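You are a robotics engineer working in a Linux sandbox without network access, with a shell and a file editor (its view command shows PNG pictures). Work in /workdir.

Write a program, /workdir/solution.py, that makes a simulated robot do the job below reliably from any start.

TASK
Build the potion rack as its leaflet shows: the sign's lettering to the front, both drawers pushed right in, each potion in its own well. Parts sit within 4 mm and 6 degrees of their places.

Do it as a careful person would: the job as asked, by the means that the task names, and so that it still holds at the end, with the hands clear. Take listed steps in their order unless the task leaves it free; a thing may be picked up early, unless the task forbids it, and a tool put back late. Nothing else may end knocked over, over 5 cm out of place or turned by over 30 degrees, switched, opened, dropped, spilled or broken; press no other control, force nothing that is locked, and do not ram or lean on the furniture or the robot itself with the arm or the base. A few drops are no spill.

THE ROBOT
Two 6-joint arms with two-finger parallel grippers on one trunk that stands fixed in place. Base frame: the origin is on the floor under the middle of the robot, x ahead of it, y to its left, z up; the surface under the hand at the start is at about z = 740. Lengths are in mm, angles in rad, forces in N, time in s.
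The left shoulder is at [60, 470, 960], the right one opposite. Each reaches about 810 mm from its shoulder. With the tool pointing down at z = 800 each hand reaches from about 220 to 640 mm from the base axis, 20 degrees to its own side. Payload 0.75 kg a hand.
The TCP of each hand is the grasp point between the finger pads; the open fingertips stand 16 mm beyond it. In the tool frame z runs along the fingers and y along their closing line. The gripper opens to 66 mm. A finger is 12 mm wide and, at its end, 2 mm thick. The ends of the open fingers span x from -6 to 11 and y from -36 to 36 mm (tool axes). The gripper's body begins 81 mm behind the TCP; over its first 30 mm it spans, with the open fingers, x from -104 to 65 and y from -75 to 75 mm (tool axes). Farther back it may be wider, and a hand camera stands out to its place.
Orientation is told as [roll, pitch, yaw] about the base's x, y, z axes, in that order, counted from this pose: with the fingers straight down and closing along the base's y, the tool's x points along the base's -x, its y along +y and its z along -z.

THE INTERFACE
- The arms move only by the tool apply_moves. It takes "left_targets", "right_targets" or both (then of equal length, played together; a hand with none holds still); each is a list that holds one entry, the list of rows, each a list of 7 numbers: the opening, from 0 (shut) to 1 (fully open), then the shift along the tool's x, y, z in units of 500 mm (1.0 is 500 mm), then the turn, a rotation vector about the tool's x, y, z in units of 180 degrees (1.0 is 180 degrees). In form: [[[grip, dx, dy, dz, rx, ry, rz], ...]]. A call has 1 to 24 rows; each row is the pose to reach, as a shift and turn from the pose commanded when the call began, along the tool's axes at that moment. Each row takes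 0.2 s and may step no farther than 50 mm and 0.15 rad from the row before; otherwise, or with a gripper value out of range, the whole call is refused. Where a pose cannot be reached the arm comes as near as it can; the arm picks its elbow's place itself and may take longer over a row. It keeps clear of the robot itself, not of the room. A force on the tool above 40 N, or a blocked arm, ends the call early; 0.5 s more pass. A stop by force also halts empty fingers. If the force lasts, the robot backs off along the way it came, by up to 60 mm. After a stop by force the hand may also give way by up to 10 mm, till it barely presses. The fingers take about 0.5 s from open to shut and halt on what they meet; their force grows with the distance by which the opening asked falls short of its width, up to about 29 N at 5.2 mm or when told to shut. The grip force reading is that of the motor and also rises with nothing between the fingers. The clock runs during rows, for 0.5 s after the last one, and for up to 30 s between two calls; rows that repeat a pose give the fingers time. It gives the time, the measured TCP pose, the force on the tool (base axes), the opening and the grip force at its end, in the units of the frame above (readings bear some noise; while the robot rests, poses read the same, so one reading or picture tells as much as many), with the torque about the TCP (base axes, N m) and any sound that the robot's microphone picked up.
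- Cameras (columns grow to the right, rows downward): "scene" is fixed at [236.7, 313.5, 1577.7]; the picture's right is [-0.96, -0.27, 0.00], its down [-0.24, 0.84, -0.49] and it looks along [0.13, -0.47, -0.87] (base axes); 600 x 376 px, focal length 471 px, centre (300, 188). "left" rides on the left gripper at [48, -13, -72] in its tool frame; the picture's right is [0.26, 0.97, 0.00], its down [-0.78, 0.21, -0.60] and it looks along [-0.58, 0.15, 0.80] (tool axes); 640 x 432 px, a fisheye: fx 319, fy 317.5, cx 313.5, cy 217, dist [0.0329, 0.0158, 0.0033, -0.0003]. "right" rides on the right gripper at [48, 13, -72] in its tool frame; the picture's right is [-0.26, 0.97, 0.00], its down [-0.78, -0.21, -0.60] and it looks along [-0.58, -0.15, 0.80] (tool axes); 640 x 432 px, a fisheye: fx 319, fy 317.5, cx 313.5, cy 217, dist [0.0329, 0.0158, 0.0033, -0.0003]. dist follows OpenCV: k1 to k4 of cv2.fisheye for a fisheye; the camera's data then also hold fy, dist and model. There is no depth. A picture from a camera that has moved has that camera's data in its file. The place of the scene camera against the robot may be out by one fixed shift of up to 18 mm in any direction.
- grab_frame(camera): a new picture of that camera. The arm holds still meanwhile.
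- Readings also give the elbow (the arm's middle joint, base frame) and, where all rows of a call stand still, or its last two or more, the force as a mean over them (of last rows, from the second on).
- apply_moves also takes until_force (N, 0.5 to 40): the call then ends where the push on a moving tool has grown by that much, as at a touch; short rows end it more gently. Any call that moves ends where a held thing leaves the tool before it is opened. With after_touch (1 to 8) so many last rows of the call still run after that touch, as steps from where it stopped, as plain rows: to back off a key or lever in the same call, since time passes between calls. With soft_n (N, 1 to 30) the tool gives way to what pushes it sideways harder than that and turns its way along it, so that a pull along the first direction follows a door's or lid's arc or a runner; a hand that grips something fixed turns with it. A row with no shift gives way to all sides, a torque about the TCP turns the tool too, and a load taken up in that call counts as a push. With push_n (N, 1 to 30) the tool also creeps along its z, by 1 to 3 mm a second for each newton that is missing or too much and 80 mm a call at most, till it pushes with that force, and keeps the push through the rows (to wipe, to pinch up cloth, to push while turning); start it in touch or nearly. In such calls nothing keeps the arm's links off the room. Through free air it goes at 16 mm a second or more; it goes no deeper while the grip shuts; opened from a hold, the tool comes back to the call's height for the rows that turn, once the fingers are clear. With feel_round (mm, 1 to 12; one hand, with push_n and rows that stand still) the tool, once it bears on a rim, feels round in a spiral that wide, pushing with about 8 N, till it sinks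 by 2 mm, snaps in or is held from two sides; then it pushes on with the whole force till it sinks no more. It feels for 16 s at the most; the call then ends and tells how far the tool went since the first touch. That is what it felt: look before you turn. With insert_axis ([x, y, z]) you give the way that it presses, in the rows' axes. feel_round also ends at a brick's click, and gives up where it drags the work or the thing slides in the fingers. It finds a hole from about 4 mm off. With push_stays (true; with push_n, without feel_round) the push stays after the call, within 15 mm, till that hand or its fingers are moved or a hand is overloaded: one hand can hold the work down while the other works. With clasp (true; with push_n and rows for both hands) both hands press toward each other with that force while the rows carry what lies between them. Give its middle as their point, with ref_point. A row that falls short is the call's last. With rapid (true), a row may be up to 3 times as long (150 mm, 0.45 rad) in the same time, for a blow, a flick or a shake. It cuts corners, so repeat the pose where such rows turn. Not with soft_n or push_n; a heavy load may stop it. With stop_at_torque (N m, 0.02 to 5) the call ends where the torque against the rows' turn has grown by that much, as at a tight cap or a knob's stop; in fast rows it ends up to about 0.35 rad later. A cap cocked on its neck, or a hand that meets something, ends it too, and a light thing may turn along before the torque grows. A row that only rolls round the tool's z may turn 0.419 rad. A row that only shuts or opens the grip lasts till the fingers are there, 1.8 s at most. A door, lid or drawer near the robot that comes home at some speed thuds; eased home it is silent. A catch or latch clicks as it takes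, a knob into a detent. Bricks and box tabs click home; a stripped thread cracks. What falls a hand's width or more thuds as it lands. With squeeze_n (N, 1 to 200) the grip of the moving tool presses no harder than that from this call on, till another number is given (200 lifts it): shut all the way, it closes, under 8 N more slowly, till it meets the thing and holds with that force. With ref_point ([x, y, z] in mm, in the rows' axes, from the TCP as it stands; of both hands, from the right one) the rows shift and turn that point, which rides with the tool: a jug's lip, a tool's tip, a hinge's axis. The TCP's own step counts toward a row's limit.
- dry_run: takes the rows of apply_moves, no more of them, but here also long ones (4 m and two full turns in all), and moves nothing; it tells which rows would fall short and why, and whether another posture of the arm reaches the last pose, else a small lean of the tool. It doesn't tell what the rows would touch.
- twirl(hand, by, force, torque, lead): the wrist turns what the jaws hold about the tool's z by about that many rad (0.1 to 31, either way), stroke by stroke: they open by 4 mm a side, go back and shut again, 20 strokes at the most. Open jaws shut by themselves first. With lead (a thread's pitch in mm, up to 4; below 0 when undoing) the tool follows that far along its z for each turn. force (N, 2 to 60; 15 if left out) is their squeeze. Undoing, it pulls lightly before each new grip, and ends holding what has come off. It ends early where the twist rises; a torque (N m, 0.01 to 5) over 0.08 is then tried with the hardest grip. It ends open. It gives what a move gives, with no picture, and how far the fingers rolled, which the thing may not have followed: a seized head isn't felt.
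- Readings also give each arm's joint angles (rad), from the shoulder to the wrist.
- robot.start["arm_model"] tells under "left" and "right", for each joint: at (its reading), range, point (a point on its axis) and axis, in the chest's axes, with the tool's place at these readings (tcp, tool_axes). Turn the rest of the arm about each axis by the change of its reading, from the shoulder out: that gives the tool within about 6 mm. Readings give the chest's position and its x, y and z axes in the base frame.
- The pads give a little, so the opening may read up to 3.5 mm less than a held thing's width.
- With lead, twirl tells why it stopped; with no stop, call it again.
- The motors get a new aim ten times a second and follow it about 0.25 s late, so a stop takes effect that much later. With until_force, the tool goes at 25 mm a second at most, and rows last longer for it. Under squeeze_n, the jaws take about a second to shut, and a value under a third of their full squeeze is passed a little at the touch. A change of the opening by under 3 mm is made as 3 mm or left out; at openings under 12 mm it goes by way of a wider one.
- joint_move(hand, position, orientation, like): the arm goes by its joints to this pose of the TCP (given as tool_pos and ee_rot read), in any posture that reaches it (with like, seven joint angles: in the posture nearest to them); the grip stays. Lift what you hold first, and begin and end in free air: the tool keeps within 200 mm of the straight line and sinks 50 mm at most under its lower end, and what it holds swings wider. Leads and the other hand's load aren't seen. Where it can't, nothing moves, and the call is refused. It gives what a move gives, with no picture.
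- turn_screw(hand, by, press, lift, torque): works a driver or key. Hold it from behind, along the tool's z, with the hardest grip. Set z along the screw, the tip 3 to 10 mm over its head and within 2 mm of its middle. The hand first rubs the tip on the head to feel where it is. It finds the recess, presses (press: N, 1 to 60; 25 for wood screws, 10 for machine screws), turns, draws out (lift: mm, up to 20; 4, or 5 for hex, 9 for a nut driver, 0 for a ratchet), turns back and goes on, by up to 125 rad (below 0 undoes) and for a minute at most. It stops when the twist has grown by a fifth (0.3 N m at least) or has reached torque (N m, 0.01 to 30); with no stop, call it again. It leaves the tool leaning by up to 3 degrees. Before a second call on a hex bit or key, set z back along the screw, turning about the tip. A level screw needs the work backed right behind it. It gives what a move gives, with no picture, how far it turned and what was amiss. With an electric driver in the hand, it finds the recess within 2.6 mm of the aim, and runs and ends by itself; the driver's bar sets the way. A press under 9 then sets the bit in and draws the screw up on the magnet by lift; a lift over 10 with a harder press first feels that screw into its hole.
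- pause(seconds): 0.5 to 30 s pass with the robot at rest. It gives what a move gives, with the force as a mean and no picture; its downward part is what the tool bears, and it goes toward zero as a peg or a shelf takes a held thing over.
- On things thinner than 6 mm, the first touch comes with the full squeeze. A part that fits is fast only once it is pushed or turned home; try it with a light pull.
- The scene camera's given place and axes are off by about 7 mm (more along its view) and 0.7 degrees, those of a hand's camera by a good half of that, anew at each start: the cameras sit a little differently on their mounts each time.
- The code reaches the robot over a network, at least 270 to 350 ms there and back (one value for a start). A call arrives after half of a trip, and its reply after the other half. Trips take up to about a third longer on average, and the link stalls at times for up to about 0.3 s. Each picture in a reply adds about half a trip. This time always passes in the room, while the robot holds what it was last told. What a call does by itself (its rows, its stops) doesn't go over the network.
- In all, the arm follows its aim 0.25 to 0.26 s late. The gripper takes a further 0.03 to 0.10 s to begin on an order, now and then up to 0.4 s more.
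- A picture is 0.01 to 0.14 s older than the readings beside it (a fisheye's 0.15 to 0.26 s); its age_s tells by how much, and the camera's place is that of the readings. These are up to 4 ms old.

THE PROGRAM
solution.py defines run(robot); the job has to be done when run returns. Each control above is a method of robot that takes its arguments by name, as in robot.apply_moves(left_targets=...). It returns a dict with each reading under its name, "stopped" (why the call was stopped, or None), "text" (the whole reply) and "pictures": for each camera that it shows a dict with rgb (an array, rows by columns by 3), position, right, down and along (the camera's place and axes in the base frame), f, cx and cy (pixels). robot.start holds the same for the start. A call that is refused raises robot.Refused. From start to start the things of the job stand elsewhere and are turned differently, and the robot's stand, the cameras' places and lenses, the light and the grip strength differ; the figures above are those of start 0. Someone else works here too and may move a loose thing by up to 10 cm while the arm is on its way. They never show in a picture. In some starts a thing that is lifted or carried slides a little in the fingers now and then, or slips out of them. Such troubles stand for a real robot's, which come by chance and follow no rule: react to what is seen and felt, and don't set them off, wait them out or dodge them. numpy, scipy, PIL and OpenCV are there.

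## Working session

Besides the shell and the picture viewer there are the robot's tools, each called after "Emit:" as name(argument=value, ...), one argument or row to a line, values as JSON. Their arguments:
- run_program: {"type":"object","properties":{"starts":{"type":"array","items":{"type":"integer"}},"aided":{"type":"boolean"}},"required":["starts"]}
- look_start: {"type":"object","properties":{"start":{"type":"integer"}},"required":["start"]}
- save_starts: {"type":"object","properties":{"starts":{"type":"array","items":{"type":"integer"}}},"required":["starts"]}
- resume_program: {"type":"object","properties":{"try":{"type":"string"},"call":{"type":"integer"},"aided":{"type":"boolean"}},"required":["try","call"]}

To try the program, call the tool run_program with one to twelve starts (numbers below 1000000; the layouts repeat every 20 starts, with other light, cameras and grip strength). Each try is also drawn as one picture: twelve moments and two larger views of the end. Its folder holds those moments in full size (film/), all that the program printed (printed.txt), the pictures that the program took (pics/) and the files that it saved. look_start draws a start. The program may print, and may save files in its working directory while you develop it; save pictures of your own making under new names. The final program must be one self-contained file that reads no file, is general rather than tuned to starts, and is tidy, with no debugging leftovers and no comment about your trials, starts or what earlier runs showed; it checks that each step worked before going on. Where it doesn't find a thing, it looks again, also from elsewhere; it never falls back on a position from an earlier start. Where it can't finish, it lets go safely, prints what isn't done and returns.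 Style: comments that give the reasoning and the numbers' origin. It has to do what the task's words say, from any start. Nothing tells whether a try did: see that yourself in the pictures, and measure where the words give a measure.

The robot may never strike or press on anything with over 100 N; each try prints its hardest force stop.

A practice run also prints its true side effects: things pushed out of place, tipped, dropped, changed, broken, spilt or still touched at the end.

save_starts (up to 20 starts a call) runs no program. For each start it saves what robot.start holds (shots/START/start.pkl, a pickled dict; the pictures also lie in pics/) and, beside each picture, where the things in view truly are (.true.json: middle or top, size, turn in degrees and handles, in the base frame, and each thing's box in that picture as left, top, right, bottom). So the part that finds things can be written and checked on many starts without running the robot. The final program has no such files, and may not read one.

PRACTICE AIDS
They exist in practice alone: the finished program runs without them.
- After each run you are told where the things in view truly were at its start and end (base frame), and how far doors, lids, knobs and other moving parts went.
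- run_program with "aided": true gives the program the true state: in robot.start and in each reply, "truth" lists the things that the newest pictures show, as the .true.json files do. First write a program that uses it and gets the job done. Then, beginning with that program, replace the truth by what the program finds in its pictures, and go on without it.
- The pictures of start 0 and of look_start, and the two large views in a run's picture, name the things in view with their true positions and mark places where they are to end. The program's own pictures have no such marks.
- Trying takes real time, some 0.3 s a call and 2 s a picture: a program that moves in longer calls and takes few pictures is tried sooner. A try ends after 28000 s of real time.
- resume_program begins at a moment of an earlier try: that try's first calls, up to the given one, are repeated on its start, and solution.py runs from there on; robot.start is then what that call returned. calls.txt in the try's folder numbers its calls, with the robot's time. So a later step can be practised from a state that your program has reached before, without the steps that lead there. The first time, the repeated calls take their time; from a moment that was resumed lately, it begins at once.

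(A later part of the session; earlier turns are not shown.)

```bash
cd /workdir && cat src/k_seat.py src/l_stock.py src/m_job.py
```

```text
from j_find import *

# ----------------------------------------------------------------------------
# Feeling a part into its place
# ----------------------------------------------------------------------------


class Seating:
    """One attempt along one way. command is the displacement that the arm is told, which a touch keeps it from."""

    PUSH = 2.5  # N: enough to stay in touch, too little to twist a part in the fingers
    DRAG = 4.0  # N: above the friction of that push, well under the 10 N that shift the board

    def __init__(self, bench, arm, place, way):
        self.bench, self.arm, self.part, self.place, self.way = bench, arm, arm.held, place, way
        self.command = way.entry.copy()

    def tool(self, displacement):
        return self.place.pose @ self.way.displaced(displacement) @ inv(self.part.local)

    @property
    def displacement(self):
        return self.way.displacement(inv(self.place.pose) @ self.part.pose)

    def depth(self, displacement):
        return (displacement - self.way.entry)[:3] @ self.way.inward

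    def lean(self, command, push=PUSH, rows=2):
        commands = np.linspace(self.command, command, rows + 1)[1:]
        self.arm.play([self.arm.error.joints_for(self.tool(step)) for step in commands], force=push and push * self.way.inward)
        self.command = command

    def land(self):
        for mm in 20, 6:
            self.arm.move(self.tool(self.way.before(mm)), 10)
            sight(self.bench, self.arm, self.part)
            if has_slid(self.arm):
                raise Mishap(f"the {self.part.name} has slid in the fingers")
        self.arm.settle(self.tool(self.way.before(5)), 0.9, 0.4, 3)
        self.arm.play(self.arm.line(self.tool(self.way.entry), 2))
        self.lean(self.way.entry)

    def sweep(self, direction, goal, deep_enough):
        """Drags the part until it is there, has dropped in or is blocked, and then eases off to a light lean."""
        inward, most = self.way.inward, 2 + self.DRAG * self.arm.give(direction)
        while True:
            now = self.displacement
            lead = (self.command - now)[:3] @ direction
            step = inward * max(self.depth(now) - self.depth(self.command), 0)
            if self.depth(now) > deep_enough or now[:3] @ direction > goal or lead > most:
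                self.command = self.command + np.concatenate([step - direction * max(lead - most / 3, 0), np.zeros(3)])
                return
            self.lean(self.command + np.concatenate([step + direction * np.clip(most / 4, 1, 2), np.zeros(3)]))

    def swing_in(self, depth):
        """With the pivot hanging this deep, draws the part to the end of its slot and straightens it there."""
        way = self.way
        self.command = self.displacement
        self.command[2] = way.entry[2] - depth
        while (self.command - self.displacement)[:3] @ way.swing < 2.5 and self.displacement[:3] @ way.swing < 3:
            self.lean(self.command + np.concatenate([1.5 * way.swing, np.zeros(3)]), None)
        self.lean(np.concatenate([self.command[:3], way.end[3:]]), None, rows=8)

    def sink(self, push, rocking=np.zeros(6)):
        """Follows the part in. The command is never more than 4 mm ahead, or the part would turn in the fingers."""
        way = self.way
        while True:
            before = self.depth(self.displacement)
            rest = max(self.depth(way.end) - before - 4, 0)
            self.lean(way.end + rocking - np.concatenate([way.inward * rest, np.zeros(3)]), push)
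            if rest == 0 or self.depth(self.displacement) < before + 1:
                return

    def press_home(self):
        """Straightens the part while it still leans on the walls, then pushes, and rocks it if it binds."""
        way = self.way
        self.lean(np.concatenate([self.command[:3], way.end[3:]]), rows=5)
        self.sink(self.PUSH)
        # The pictures can be out by a millimetre or two, so a part that won't budge is given that much more.
        for push, near_enough in (3, 1.5), (5, 2.2), (8, 2.6), (None, 2.6):
            sight(self.bench, self.arm, self.part)
            left = way.end - self.displacement
            if left[:3] @ way.inward < near_enough and np.abs(left[3:5]).max() < 4:
                return True
            if not push or self.depth(self.displacement) < 2 or apart(self.arm.grasp.tool, inv(self.part.local))[1] > 10:
                return False
            for across in np.delete(np.eye(3), np.abs(way.inward).argmax(), axis=0):
                for sign in 1, -1, 0:
                    self.sink(push, sign * np.concatenate([2 * across, 1.5 * across]))

    def back_out(self):
        now, self.arm.trim[:] = self.displacement, 0
        self.arm.move(self.tool(now - np.concatenate([self.way.inward * (self.depth(now) + 18), np.zeros(3)])), 6)

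    def run(self):
        self.land()
        # The arm's give makes the first touch read 2 mm deep. More than that means that the part is held higher than seen.
        excess = np.clip(self.depth(self.displacement) - 2, 0, 3)
        for direction, goal, deep_enough in self.way.sweeps:
            self.sweep(direction, goal, deep_enough + excess)
        self.lean(self.command)
        sight(self.bench, self.arm, self.part)
        if self.depth(self.displacement) > 3:
            if self.way.swing is not None:
                self.swing_in(5.5 + excess / 2)
            if self.press_home():
                self.lean(self.displacement, 1)
                return True
        self.back_out()
        return False


def seat(bench, part, hold, place):
    """Fits the held part in and lets go. The retries take turns among the ways that need the same posture."""
    arm = hold.arm
    part.relabel(inv(hold.twin))
    arm.grasp = Grasp(hold.twin @ hold.grasp.tool, hold.grasp.width, hold.grasp.flaw, hold.grasp.seating_flaw)
    ways = [hold.way] + [way for way in place.ways if way is not hold.way and np.linalg.norm((way.entry - hold.way.entry)[3:]) < 7]
    travel(bench, arm, Seating(bench, arm, place, hold.way).tool(hold.way.before(20)))
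    for way in itertools.islice(itertools.cycle(ways), 4):
        if Seating(bench, arm, place, way).run():
            let_go(arm)
            # Its place guides it sideways. How deep it has gone and how it leans is for the picture to tell.
            guide = np.where(np.abs(way.inward), 2, place.play[:3] / 2 + 0.2)
            part.put(place.pose @ shift(*way.end[:3]), None, spread(guide, (1.5, 1.5, 0.5 if way.inward[2] else 1.5)))
            sight(bench, arm, part)
            return
    part.failures[arm, hold.grasp] += 1
    raise Mishap(f"the {place.title} didn't go in")


def push_drawer(bench, drawer, place):
    """Pushes a drawer that stands in its bay right in, with the shut fingertips on its knob."""
    knob, options, obstacles = apply(place.pose, (-42.5, 0, 18)), [], bench.obstacles(drawer)
    way_left = max((inv(drawer.pose) @ place.pose)[0, 3], 0)
    for arm, tilt, yaw, flip in itertools.product(bench.arms, (20, 32, 45), (-40, -20, 0, 20, 40), (0, 180)):
        tool = shift(*knob) @ turn(EZ, yaw) @ turn(EY, -tilt) @ pose(axes=FINGERS_DOWN) @ turn(EZ, flip)
        corner = np.array([4.4 + 5 * np.sign(tool[0, 0]), 0, 16])  # the one of the fingertips' corners that leads
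        tools = np.array([shift(-back) @ tool @ shift(*-corner) for back in (-2, way_left / 2, way_left + 12)])
        flaw = posture_flaw(arm, tools).max() + abs(yaw) / 50 + apart(arm.hand.pose, tool)[0] / 200
        if flaw < np.inf:
            options.append((flaw + crowding(arm, 0, tools, obstacles) + crowding(arm, PEEP, tools[2:], obstacles), arm, tools))
    flaw, arm, tools = min(options, key=lambda option: option[0], default=(np.inf, None, None))
    if flaw == np.inf:
        raise Mishap(f"no hand can reach the {place.title}'s knob")
    park(bench, bench.other(arm))
    arm.opening = PEEP
    travel(bench, arm, tools[2])
    sight(bench, arm, drawer)
    arm.grip(0)
    arm.settle(drawer.pose @ shift(-7) @ inv(place.pose) @ tools[0])
    postures = arm.line(tools[0], 3)
    arm.play(postures)
    arm.play(postures[-1:] * 2, force=3 * place.pose[:3, 0])
    drawer.lay(place.pose, 3, 1)
    arm.move(shift(-30) @ tools[0], 10)
    arm.grip(PEEP)
    sight(bench, arm, drawer)
from k_seat import *

# ----------------------------------------------------------------------------
# Taking stock: at the start, and after every mishap
# ----------------------------------------------------------------------------

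# Points in the plinth's frame and the directions from which to look at them. The first two show the two
# groups of parts, and with the rest the views take in the whole board and the bench beside it.
ROUND = (((0, 200, 30), (0.5, 0, -1)), ((-10, -220, 0), (0.5, 0, -1)), ((-100, -60, 0), (0, 0, -1)),
         ((-10, -220, 0), (0.2, 0.6, -1)), ((60, -120, 0), (0.2, 0.3, -1)), ((-80, -360, 0), (0, 0, -1)),
         ((-100, 100, 0), (0, 0, -1)), ((0, 200, 30), (0.3, -0.6, -1)), ((60, 120, 0), (0.2, -0.3, -1)), ((-40, 360, 0), (0, 0, -1)))


def go_to_see(bench, arms, target, direction, distance=320):
    """Brings the best placed of these hands to a view of the target. Gives that arm, or None if none can."""
    options = [(*viewpoint(bench, arm, target, direction, distance), arm) for arm in arms if not arm.held]
    _, tool, arm = min(options, key=lambda option: option[0])
    if tool is None:
        return None
    park(bench, bench.other(arm))
    arm.opening = OPENING
    travel(bench, arm, tool)
    return arm


def find_rack(bench):
    """Anchors the frame on the plinth and tells each arm where it stands against it. Gives the two views."""
    views = []
    for arm in bench.arms[::-1]:
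        picture, elsewhere = bench.robot.start["pictures"][arm.name], [(0, 0), (-60, -120), (-60, 120), (60, -200), (60, 200)]
        bench.calibrate_camera(arm, picture)
        seen = None if arm.aim_is_exact else see_plinth(arm, bench.view(arm, picture))  # once it has moved, that picture is stale
        while seen is None:
            if not elsewhere:
                raise Stuck(f"the {arm.name} hand's camera doesn't find the plinth")
            if go_to_see(bench, [arm], apply(bench.plinth.pose, (*elsewhere.pop(0), 0)), (0.4, 0, -1), 360):
                picture = bench.picture(arm)
                seen = see_plinth(arm, bench.view(arm, picture))
        if not views:
            bench.plinth.local = shift(*seen[:2, 3], BOARD_LEVEL) @ turn(EZ, np.arctan2(seen[1, 0], seen[0, 0]) / DEG)
        arm.error.unanchor(bench.plinth.pose[:3, 3])
        arm.error.learn(arm.q, bench.plinth.pose @ inv(seen) @ arm.hand.pose, spread(3, 0.5))
        views.append(bench.look(arm, picture=picture))
    return views


def seek(bench, search, part, tumbled, reach):
    """Tries the part's last pose and the rails, and then the bench within reach (mm) of where it was."""
    area = bench.plinth.pose[:2, 3] + np.array([(-230, -460), (190, 460)])
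    likely = [(bench.board.pose @ shift(x, y) @ turn(EZ, yaw + half), 1)
              for name, x, y, yaw, _ in RAILS for half in (0, 180) if name == part.name]
    if part.drift is not None:
        middle = apply(part.pose, part.shape.middle)[:2]
        area = np.clip(middle + [[-reach], [reach]], *area)
        likely = [(part.pose, 4)] + [(where, lean) for where, lean in likely if within(area, where[:2, 3])]
    elif search.find(part, likely):
        return True
    rests = [np.eye(4)] + TUMBLES[part.kind] * tumbled
    leans = [0] + [12] * tumbled  # a fallen part may lie across a rail or another part
    return search.find(part, likely + [guess for lean in leans for guess in search.suggestions(part.name, area, rests, lean)])


def find_missing(bench, views=()):
    """Looks from ever more places until all parts are known: round where a part was, then all over the bench."""
    views, first_time = list(views), not bench.parts
    sights = [(apply(part.pose, part.shape.middle), direction) for part in bench.missing[:1] if not first_time
              for direction in ((0.3, 0, -1), (0.4, 0.6, -1), (0.4, -0.6, -1))]
    sights += [(apply(bench.plinth.pose, target), direction) for target, direction in ROUND]
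    for count, (target, direction) in enumerate(sights, 1):
        arm = go_to_see(bench, bench.arms, target, direction)
        views = views[-4:] + ([bench.look(arm)] if arm else [])
        if arm and count >= 2:
            search = Search(views, bench.board, [body for body in bench.things[1:] if body.parent is None])
            for part in list(bench.missing):
                if seek(bench, search, part, not first_time or count > 4, 170 if count <= 3 else 1000):
                    bench.missing.remove(part)
                    bench.parts.append(part)
            if not bench.missing:
                return
    raise Mishap("can't find the " + " and the ".join(part.name for part in bench.missing))


def get_clear(bench, arm):
    """Draws a hand that is close to things away from them, by whichever way leaves it the most room."""
    if room_at(bench, arm, arm.q) < 10:
        back, options = -arm.hand.pose[:3, 2], []
        for direction in (EZ, back, unit(EZ + back), -EX) if arm.held else (back, unit(EZ + back), EZ):
            goal = shift(*40 * direction) @ arm.hand.pose
            if arm.kinematics.stretch(arm.kinematics.tool(arm.error.joints_for(goal))) < 602:
                options.append((sum(min(room_at(bench, arm, q), 10) for q in arm.line(goal, 6)) - len(options), goal))
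        if options:
            arm.trim[:] = 0
            arm.move(max(options, key=lambda option: option[0])[1], 8)


def find_in_hand(bench, arm):
    """Finds a part that has swung round in the fingers, for which it takes the other hand's view from the side."""
    part, other = arm.held, bench.other(arm)
    if arm.hand.pose[2, 3] < BOARD_LEVEL + 170:  # its far end may still rest on something
        arm.play(np.linspace(arm.q, raised(arm, arm.q, 90), 10)[1:])
    bench.parts.remove(part)
    views = [bench.look(arm)]
    bench.parts.append(part)
    middle, across = apply(arm.hand.pose, PINCH), arm.hand.pose[:3, 1]
    outward = unit(middle - other.kinematics.shoulder)
    options = [viewpoint(bench, other, middle, outward + side * across, distance) for side in (1, -1) for distance in (240, 320, 420)]
    _, tool = min(options, key=lambda option: option[0])
    if tool is not None:
        other.opening = OPENING
        travel(bench, other, tool)
        bench.parts.remove(part)
        views.append(bench.look(other))
        bench.parts.append(part)
    pinch, before = arm.grasp.tool @ shift(*PINCH), part.local
    part.local = inv(arm.grasp.tool)
    count, share = refit(part, views, bench.bodies, spread((3, 1, 3), (2, 6, 2), pinch), spread((5, 0, 5), (0, 35, 0), pinch), 60)
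    park(bench, other)
    part.doubtful &= count < 20 or share < 0.6
    part.attach(arm.hand, inv(before if count < 20 or share < 0.6 else part.local), PINCH)
    if part.doubtful:
        raise Mishap(f"can't make out how the {part.name} sits in the fingers")


def take_stock(bench):
    """Finds out what the hands still hold, gets them clear, and finds again whatever isn't where it was."""
    for arm in bench.arms:
        part = arm.held
        if part:
            arm.grip(0)
            if not arm.grasp.fits(arm.width):
                print(f"the {part.name} has slipped out")
                arm.held, part.doubtful = None, True
                part.lay(shift(z=BOARD_LEVEL - apply(part.pose, part.shape.corners)[:, 2].min()) @ part.pose, 5, 5)
        get_clear(bench, arm)
        if arm.held:
            bench.look(arm, part)
            if part.support[1] < 0.62:  # seen edge on, a plate that has swung round still matches half of its edges
                find_in_hand(bench, arm)
            has_slid(arm)
    for part in [part for part in bench.parts if part.doubtful and part.parent is None]:
        bench.lose(part)
    if bench.missing:
        find_missing(bench)
from l_stock import *

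# ----------------------------------------------------------------------------
# The job
# ----------------------------------------------------------------------------


def sits(part, place):
    """Well inside the task's 4 mm and 6 degrees, which leaves room for the pictures' error."""
    relative = inv(place.plinth.pose @ place.local) @ part.pose
    off = np.linalg.norm(apply(relative, part.shape.middle) - part.shape.middle)
    turned = min(apart(twin, relative)[1] for twin in symmetries_of(part.name))
    if part.kind == "potion":
        turned = np.arccos(min(relative[2, 2], 1)) / DEG
    return off < 2.8 and turned < 4.5


def in_bay(part, place):
    off = to_twist(inv(place.pose) @ part.pose)
    return part.kind == "drawer" and (np.abs(off + (25, 0, 0, 0, 0, 0)) < (30, 6, 3, 0.1, 0.1, 0.2)).all()


def measure(bench, part, views):
    """Measures a part in the rack without taking for granted that it sits: a wedged one looks much the same."""
    middle = shift(*part.shape.middle)
    count, share = refit(part, views, bench.things, spread(2, 2, middle), spread(2.5, 5, middle), 7)
    part.doubtful = count >= 20 and share < 0.45
    part.lay(part.pose, 1, 1)


def look_at_rack(bench, arms, target, side):
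    """A view from the front and from one side, as a list that is empty if no hand gets there."""
    arm = go_to_see(bench, arms, target, (1, 0.6 * side, -1), 240)
    return [bench.look(arm)] if arm else []


def sits_from_two_sides(bench, part, place):
    views, arm = [bench.last_view], min(bench.arms, key=lambda arm: apart(arm.hand.pose, place.pose)[0])
    views += look_at_rack(bench, [arm], apply(part.pose, part.shape.middle), arm.kinematics.hand_sign)
    measure(bench, part, views)
    return sits(part, place) and not part.doubtful


def settle_in(part, place):
    """From now on the part counts as built in."""
    part.relabel(min(symmetries_of(part.name), key=lambda twin: apart(part.pose @ twin, place.pose)[1]))
    place.part, part.place = part, place
    part.keep_to_place()


def advance(bench, places):
    """Takes the next step toward filling one of these open places: the one that is easiest to fill."""
    held = [arm.held for arm in bench.arms if arm.held]
    pairs = [(part, place) for place in places for part in held or bench.parts if part.name == place.name and not part.place]
    for part, place in pairs * (not held):
        if sits(part, place):
            return settle_in(part, place) if sits_from_two_sides(bench, part, place) else None
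        if in_bay(part, place):
            return push_drawer(bench, part, place)
    options = [(route, part, place) for part, place in pairs if (route := plan_route(bench, part, place))]
    if not options:
        raise Stuck(f"there is no way to bring the {places[0].title} to its place")
    route, part, place = min(options, key=lambda option: option[0].flaw)
    arm = route.first.arm
    if not held:
        pick_up(bench, part, route.first)
        if has_slid(arm):
            return
    if route.seat:
        seat(bench, part, route.seat, place)
    elif route.taker:
        hand_over(bench, part, arm, route.taker, route.meeting)
    else:
        put_down(bench, arm, route.spot)


def inspect(bench, places):
    """Measures the finished rack afresh from two sides. Gives the places whose parts don't sit."""
    middle, faulty = apply(bench.plinth.pose, (-10, 0, 80)), []
    views = look_at_rack(bench, bench.arms, middle, 1) + look_at_rack(bench, bench.arms, middle, -1)
    for place in places:
        part = place.part
        measure(bench, part, views)
        if part.doubtful or not sits(part, place):
            faulty.append(place)
        else:
            part.keep_to_place()
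    return faulty


def build(bench, steps):
    """Works through the leaflet's steps. After a mishap it takes stock and goes on from what it finds."""
    everywhere, tries = sum(steps, []), collections.Counter()
    find_missing(bench, find_rack(bench))
    while True:
        places = next(filter(None, ([place for place in step if not place.part] for step in steps)), [])
        # A part takes up to five turns of this loop when all goes well; twenty leave room for several mishaps.
        tries[tuple(places)] += 1
        if tries[tuple(places)] > (20 if places else 4):
            raise Stuck("too many tries")
        try:
            take_stock(bench)
            if places:
                advance(bench, places)
                continue
            faulty = inspect(bench, everywhere)
        except Mishap as mishap:
            print(mishap)
            continue
        for place in faulty:
            place.part.place = place.part = None
        if any(place.name in ("side", "divider", "tread") for place in faulty):
            raise Stuck("a part with others built round it isn't seen to sit")
        if not faulty:
            return


def withdraw(bench):
    """Sets down whatever is still held, if possible where it was taken from, and takes the hands away."""
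    for arm in bench.arms:
        for action in (lambda: get_clear(bench, arm), lambda: arm.held and put_down(bench, arm, arm.held.origin),
                       lambda: arm.held and lower_to_touch(arm), lambda: park(bench, arm)):
            try:
                action()
            except Mishap as mishap:
                print(mishap)


def run(robot):
    bench = Bench(robot)
    steps = leaflet_steps(bench.plinth)
    try:
        build(bench, steps)
    except (Stuck, Mishap) as reason:
        print("giving up:", reason)
    withdraw(bench)
    undone = [place.title for step in steps for place in step if not place.part]
    print("not in place: " + ", ".join(undone) if undone else "the rack is built")
```

```bash
cd /workdir && cat exp/dev.py tools/build.py; cat exp/plates.py
```

```text
import pickle, time, traceback, builtins, sys, os
np.set_printoptions(precision=1,suppress=True,linewidth=200)
LOG=open('log.txt','w')
def log(*a): builtins.print(*a,file=LOG,flush=True)
def print(*a): builtins.print(f'[{DEV["calls"]}]',*a);log(f'[{DEV["calls"]}] !!',*a)
def P(x,y,z,r=0,p=0,w=0): return shift(x,y,z)@turn(EZ,w)@turn(EY,p)@turn(EX,r)@pose(axes=FINGERS_DOWN)
def tw(T): t=to_twist(T);return np.r_[t[:3],t[3:]/DEG]
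def overlay(view,edges,scale=1.5):
    im=cv2.resize(np.clip(view.rgb[...,::-1],0,255).astype('u1'),None,fx=scale,fy=scale,interpolation=cv2.INTER_CUBIC)
    if edges is not None and len(edges.owner):
        off=edges.offsets();pl,w,_=edges.match(off,0.8)
        for p,ww in zip(edges.pixels+off[:,None]*edges.across,w):
            cv2.circle(im,tuple(((p+.5)*scale*16-8).astype(int)),16,(255,255,0) if ww>0.45 else (255,0,255),-1,cv2.LINE_AA,4)
    return im[::-1,::-1].copy() if view.bend is not None else im
DEV=dict(n=0,calls=0,truth=None,fit=None,P=None,seen={})
KIND={'stepped side':'side','drawer divider':'divider','bottle tread':'tread','herb drawer':'drawer','potions sign':'sign'}
def truthpose(t): return shift(t['centre'][0],t['centre'][1],t['foot_top_z'][0])@turn(EZ,t['yaw']+90)
def _truth(T):
    DEV['truth']=T
    for t in T:
        if t['name']=='potion rack plinth': DEV['P']=truthpose(t)
class Spy:
    def __init__(s,robot): s.robot=robot;s.start=robot.start;s.Refused=robot.Refused;_truth(robot.start.get('truth') or [])
    def __getattr__(s,name):
        def call(**k):
            try: r=getattr(s.robot,name)(**k)
            except s.Refused as e: print('REFUSED',name,e);raise
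            DEV['calls']+=1;DEV['reply']=r
            if r.get('truth'): _truth(r['truth'])
            if 'out of reach' in r.get('text',''): log('   SHORT',[l for l in r['text'].split('\n') if 'out of reach' in l])
            if r.get('stopped'): log('   STOPPED',DEV['calls'],r['stopped'])
            for l in r.get('text','').split('\n'):
                if 'sound' in l.lower() or 'heard' in l.lower(): log('   SOUND',DEV['calls'],l)
            return r
        return call
def after(cls,name,fn):
    old=getattr(cls,name)
    def new(self,*a,**k):
        r=old(self,*a,**k);fn(self,r,*a,**k);return r
    setattr(cls,name,new)
def announce(name,fn):
    old=globals()[name]
    def new(*a,**k):
        log(f'[{DEV["calls"]}] {name}',fn(*a,**k));return old(*a,**k)
    globals()[name]=new
def _note(self,r,reply):
    q=np.delete(reply[self.name+'_joint angles'],2)
    if np.abs(q-self.q).max()>0.05: print('POSTURE DIFFERS',q.tolist(),self.q.round(3).tolist())
after(Arm,'note',_note)
_keep=Bench.keep
def keep(self,arm,fit):
    DEV['fit']=fit
    for e in fit.edges: cv2.imwrite(f'fit{DEV["calls"]:04d}.jpg',overlay(e.view,e),[cv2.IMWRITE_JPEG_QUALITY,85])
    DEV['before']=arm.error.true_pose(arm.q);DEV['raw']={p:p.pose for p in self.parts};_keep(self,arm,fit)
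Bench.keep=keep
def terr(b,part):
    T=[t for t in DEV['truth'] or [] if KIND.get(t['name'],t['name'])==part.name]
    if not T or DEV['P'] is None: return ''
    c=apply(DEV['P']@inv(b.plinth.pose)@part.pose,part.shape.middle);t=min(T,key=lambda t:np.linalg.norm(t['centre']-c));return f' err{c-t["centre"]}'
def _look(self,ok,arm,part=None,picture=None):
    f=DEV['fit'];S=lambda *p:'%d,%.2f'%f.support(*p)
    s=f'   look{DEV["calls"]} {arm.name[0]} marks={S(*self.landmarks)} hand{tw(inv(DEV["before"])@arm.hand.pose)}'
    if part:
        s+=f' {part.name}={S(part)}'
        if part.parent is arm.hand: s+=f' w={arm.width} slid{np.array(apart(arm.grasp.tool,inv(part.local)))}'
        s+=f' at{tw(inv(self.plinth.pose)@part.pose)}'+terr(self,part)
    log(s,*[f'{p.name}:{S(p)}' for p in self.parts if p is not part and f.misses(p,0.5,15)],*['DOUBT:'+p.name for p in self.parts if p.doubtful])
after(Bench,'look',_look)
after(Seating,'lean',lambda self,r,*a,**k:log(f'      lean{DEV["calls"]} cmd{self.command} now{self.displacement} F{self.arm.force} depth {self.depth(self.displacement):.1f}'))
after(Seating,'run',lambda self,r:(log if r else print)('    seating',self.place.title,'->',r,self.displacement))
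_sweep=Seating.sweep
def sweep(self,*a): log('    sweep',a,self.displacement);return _sweep(self,*a)
Seating.sweep=sweep
def desc(h,where=None):
    g=h.grasp;s=f"{h.arm.name[0].upper()} {h.flaw:.1f} p{g.pinch.round()}"
    if where is not None:
        T=where@h.twin@g.tool;s+=f" z{(T[:3,2]*10).round()} cam{(T[:3,0]*10).round()} str{h.arm.kinematics.stretch(T):.0f}"
    return s.replace('. ',' ').replace('.]',']').replace('  ',' ')
announce('pick_up',lambda b,p,h:f'{p.name} {desc(h,p.pose)}')
announce('seat',lambda b,p,h,pl:f'{pl.title} {desc(h,pl.pose)} pivot{h.way.pivot} entry{h.way.entry}')
announce('hand_over',lambda b,p,g,t,m:f'{p.name} {m[:3,3]} {desc(t,m)}')
announce('put_down',lambda b,a,s:tw(s))
announce('push_drawer',lambda b,d,pl:pl.title)
announce('find_missing',lambda b,v=():[p.name for p in b.missing])
announce('settle_in',lambda p,pl:f'{pl.title} {tw(inv(pl.plinth.pose@pl.local)@p.pose)}')
announce('inspect',lambda b,pl:'')
announce('find_in_hand',lambda b,a:a.held.name)
_refit=refit
def refit(part,views,bodies,doubt,strays,count):
    t=time.time();a=part.pose;r=_refit(part,views,bodies,doubt,strays,count)
    if count>4: log(f'   refit {part.name} {len(views)} views %d,%.2f moved{tw(inv(a)@part.pose)}{terr(DEV["bench"],part)} {time.time()-t:.0f}s'%r)
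    return r
after(Bench,'view',lambda self,r,*a,**k:DEV.update(bench=self))
_seek=seek
def seek(b,s,p,*a):
    t=time.time();r=_seek(b,s,p,*a);log(f'   seek {p.name} {a} {r} {tw(inv(b.plinth.pose)@p.pose) if r else ""}{terr(b,p) if r else ""} {time.time()-t:.0f}s');return r
seek.__name__='seek'
_sits=sits
def sits(p,pl):
    r=_sits(p,pl);o=tw(inv(pl.plinth.pose@pl.local)@p.pose)
    if np.abs(o[:3]).max()<15: log('   sits',pl.title,r,o)
    return r
after(Fit,'run',lambda self,r,**k:DEV.update(last=self))
class Pk(pickle.Pickler):
    def persistent_id(s,o):
        if isinstance(o,(Spy,View)): return ('robot',0)
        if isinstance(o,Shape):
            for k,v in {**SHAPES,**FINGER_SHAPES}.items():
                if v is o: return ('shape',k)
    def reducer_override(s,o):
        if isinstance(o,type) and o.__module__==Bench.__module__ and o.__name__ in globals(): return eval,('__import__("builtins").CLASSES["%s"]'%o.__name__,)
        return NotImplemented
builtins.CLASSES=globals()
def checkpoint(b):
    with open(f'state{DEV["calls"]}.pkl','wb') as f: Pk(f).dump((b,DEV['calls'],DEV['P']))
def restore(robot,path):
    class Up(pickle.Unpickler):
        def persistent_load(s,p): return robot if p[0]=='robot' else {**SHAPES,**FINGER_SHAPES}[p[1]]
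    b,DEV['calls'],DEV['P']=Up(open(path,'rb')).load()
    steps=leaflet_steps(b.plinth);places={p.title:p for s in steps for p in s}
    for p in b.parts:
        if p.place: p.place=places[p.place.title];p.place.part=p
    return b,steps
_stock=take_stock
def take_stock(b):
    if DEV.get('ck')!=DEV['calls']: checkpoint(b);DEV['ck']=DEV['calls'];log('== checkpoint',DEV['calls'])
    return _stock(b)
RESUME=None
_run=run
def run(robot):
    global Bench,leaflet_steps,find_rack,find_missing
    t0=time.time();robot=Spy(robot)
    try:
        if RESUME:
            b,steps=restore(robot,RESUME);fm=find_missing
            find_rack=lambda b:'skip';find_missing=lambda b,v=():None if v=='skip' else fm(b,v)
            HOOK(b,steps) if 'HOOK' in globals() else None
            try: build(b,steps)
            except (Stuck,Mishap) as e: print('giving up',e)
            withdraw(b)
        else: _run(robot)
    except Exception: print(traceback.format_exc()[-1500:])
    print('real %.0f s'%(time.time()-t0))
_blook=Bench.look
def blook(self,arm,part=None,picture=None):
    if part is not None and part.parent is arm.hand:
        picture=picture or self.picture(arm)
        with open(f'snap{DEV["calls"]}.pkl','wb') as f: Pk(f).dump((self,DEV['truth'],DEV['P']))
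    return _blook(self,arm,part,picture)
Bench.look=blook
import sys,glob,re,os
os.chdir('/workdir')
files=sorted(glob.glob('src/[a-y]_*.py'))
out=''
for f in files:
    t=open(f).read()
    t=re.sub(r'^from [a-y]_\w+ import \*\n+','',t,flags=re.M)
    out+=('\n\n' if out else '')+t
for name in sys.argv[1:]:
    out+='\n\n'+re.sub(r'^from [a-y]_\w+ import \*\n+','',open(f'exp/{name}.py').read(),flags=re.M)
open('solution.py','w').write(out)
compile(out,'solution.py','exec');print(len(out.splitlines()),'lines')
_steps=leaflet_steps
def leaflet_steps(p): return _steps(p)[:2]
def inspect(b,places): return []
_srun=Seating.run
REP=collections.Counter()
def srun(self):
    ok=_srun(self);REP[self.place.title]+=1
    builtins.print(self.place.title,'OK' if ok else 'FAIL',end='; ')
    if ok and REP[self.place.title]<3:
        self.back_out();return False
    return ok
Seating.run=srun
```

```bash
cd /workdir && cp -r src tmp/src_ctx8 && ./py tools/build.py dev && df -h /workdir | tail -1 && du -sh runs
```

```text
2563 lines
/dev/vda        252G  3.4G   78G   5% /
1.6G	runs
```

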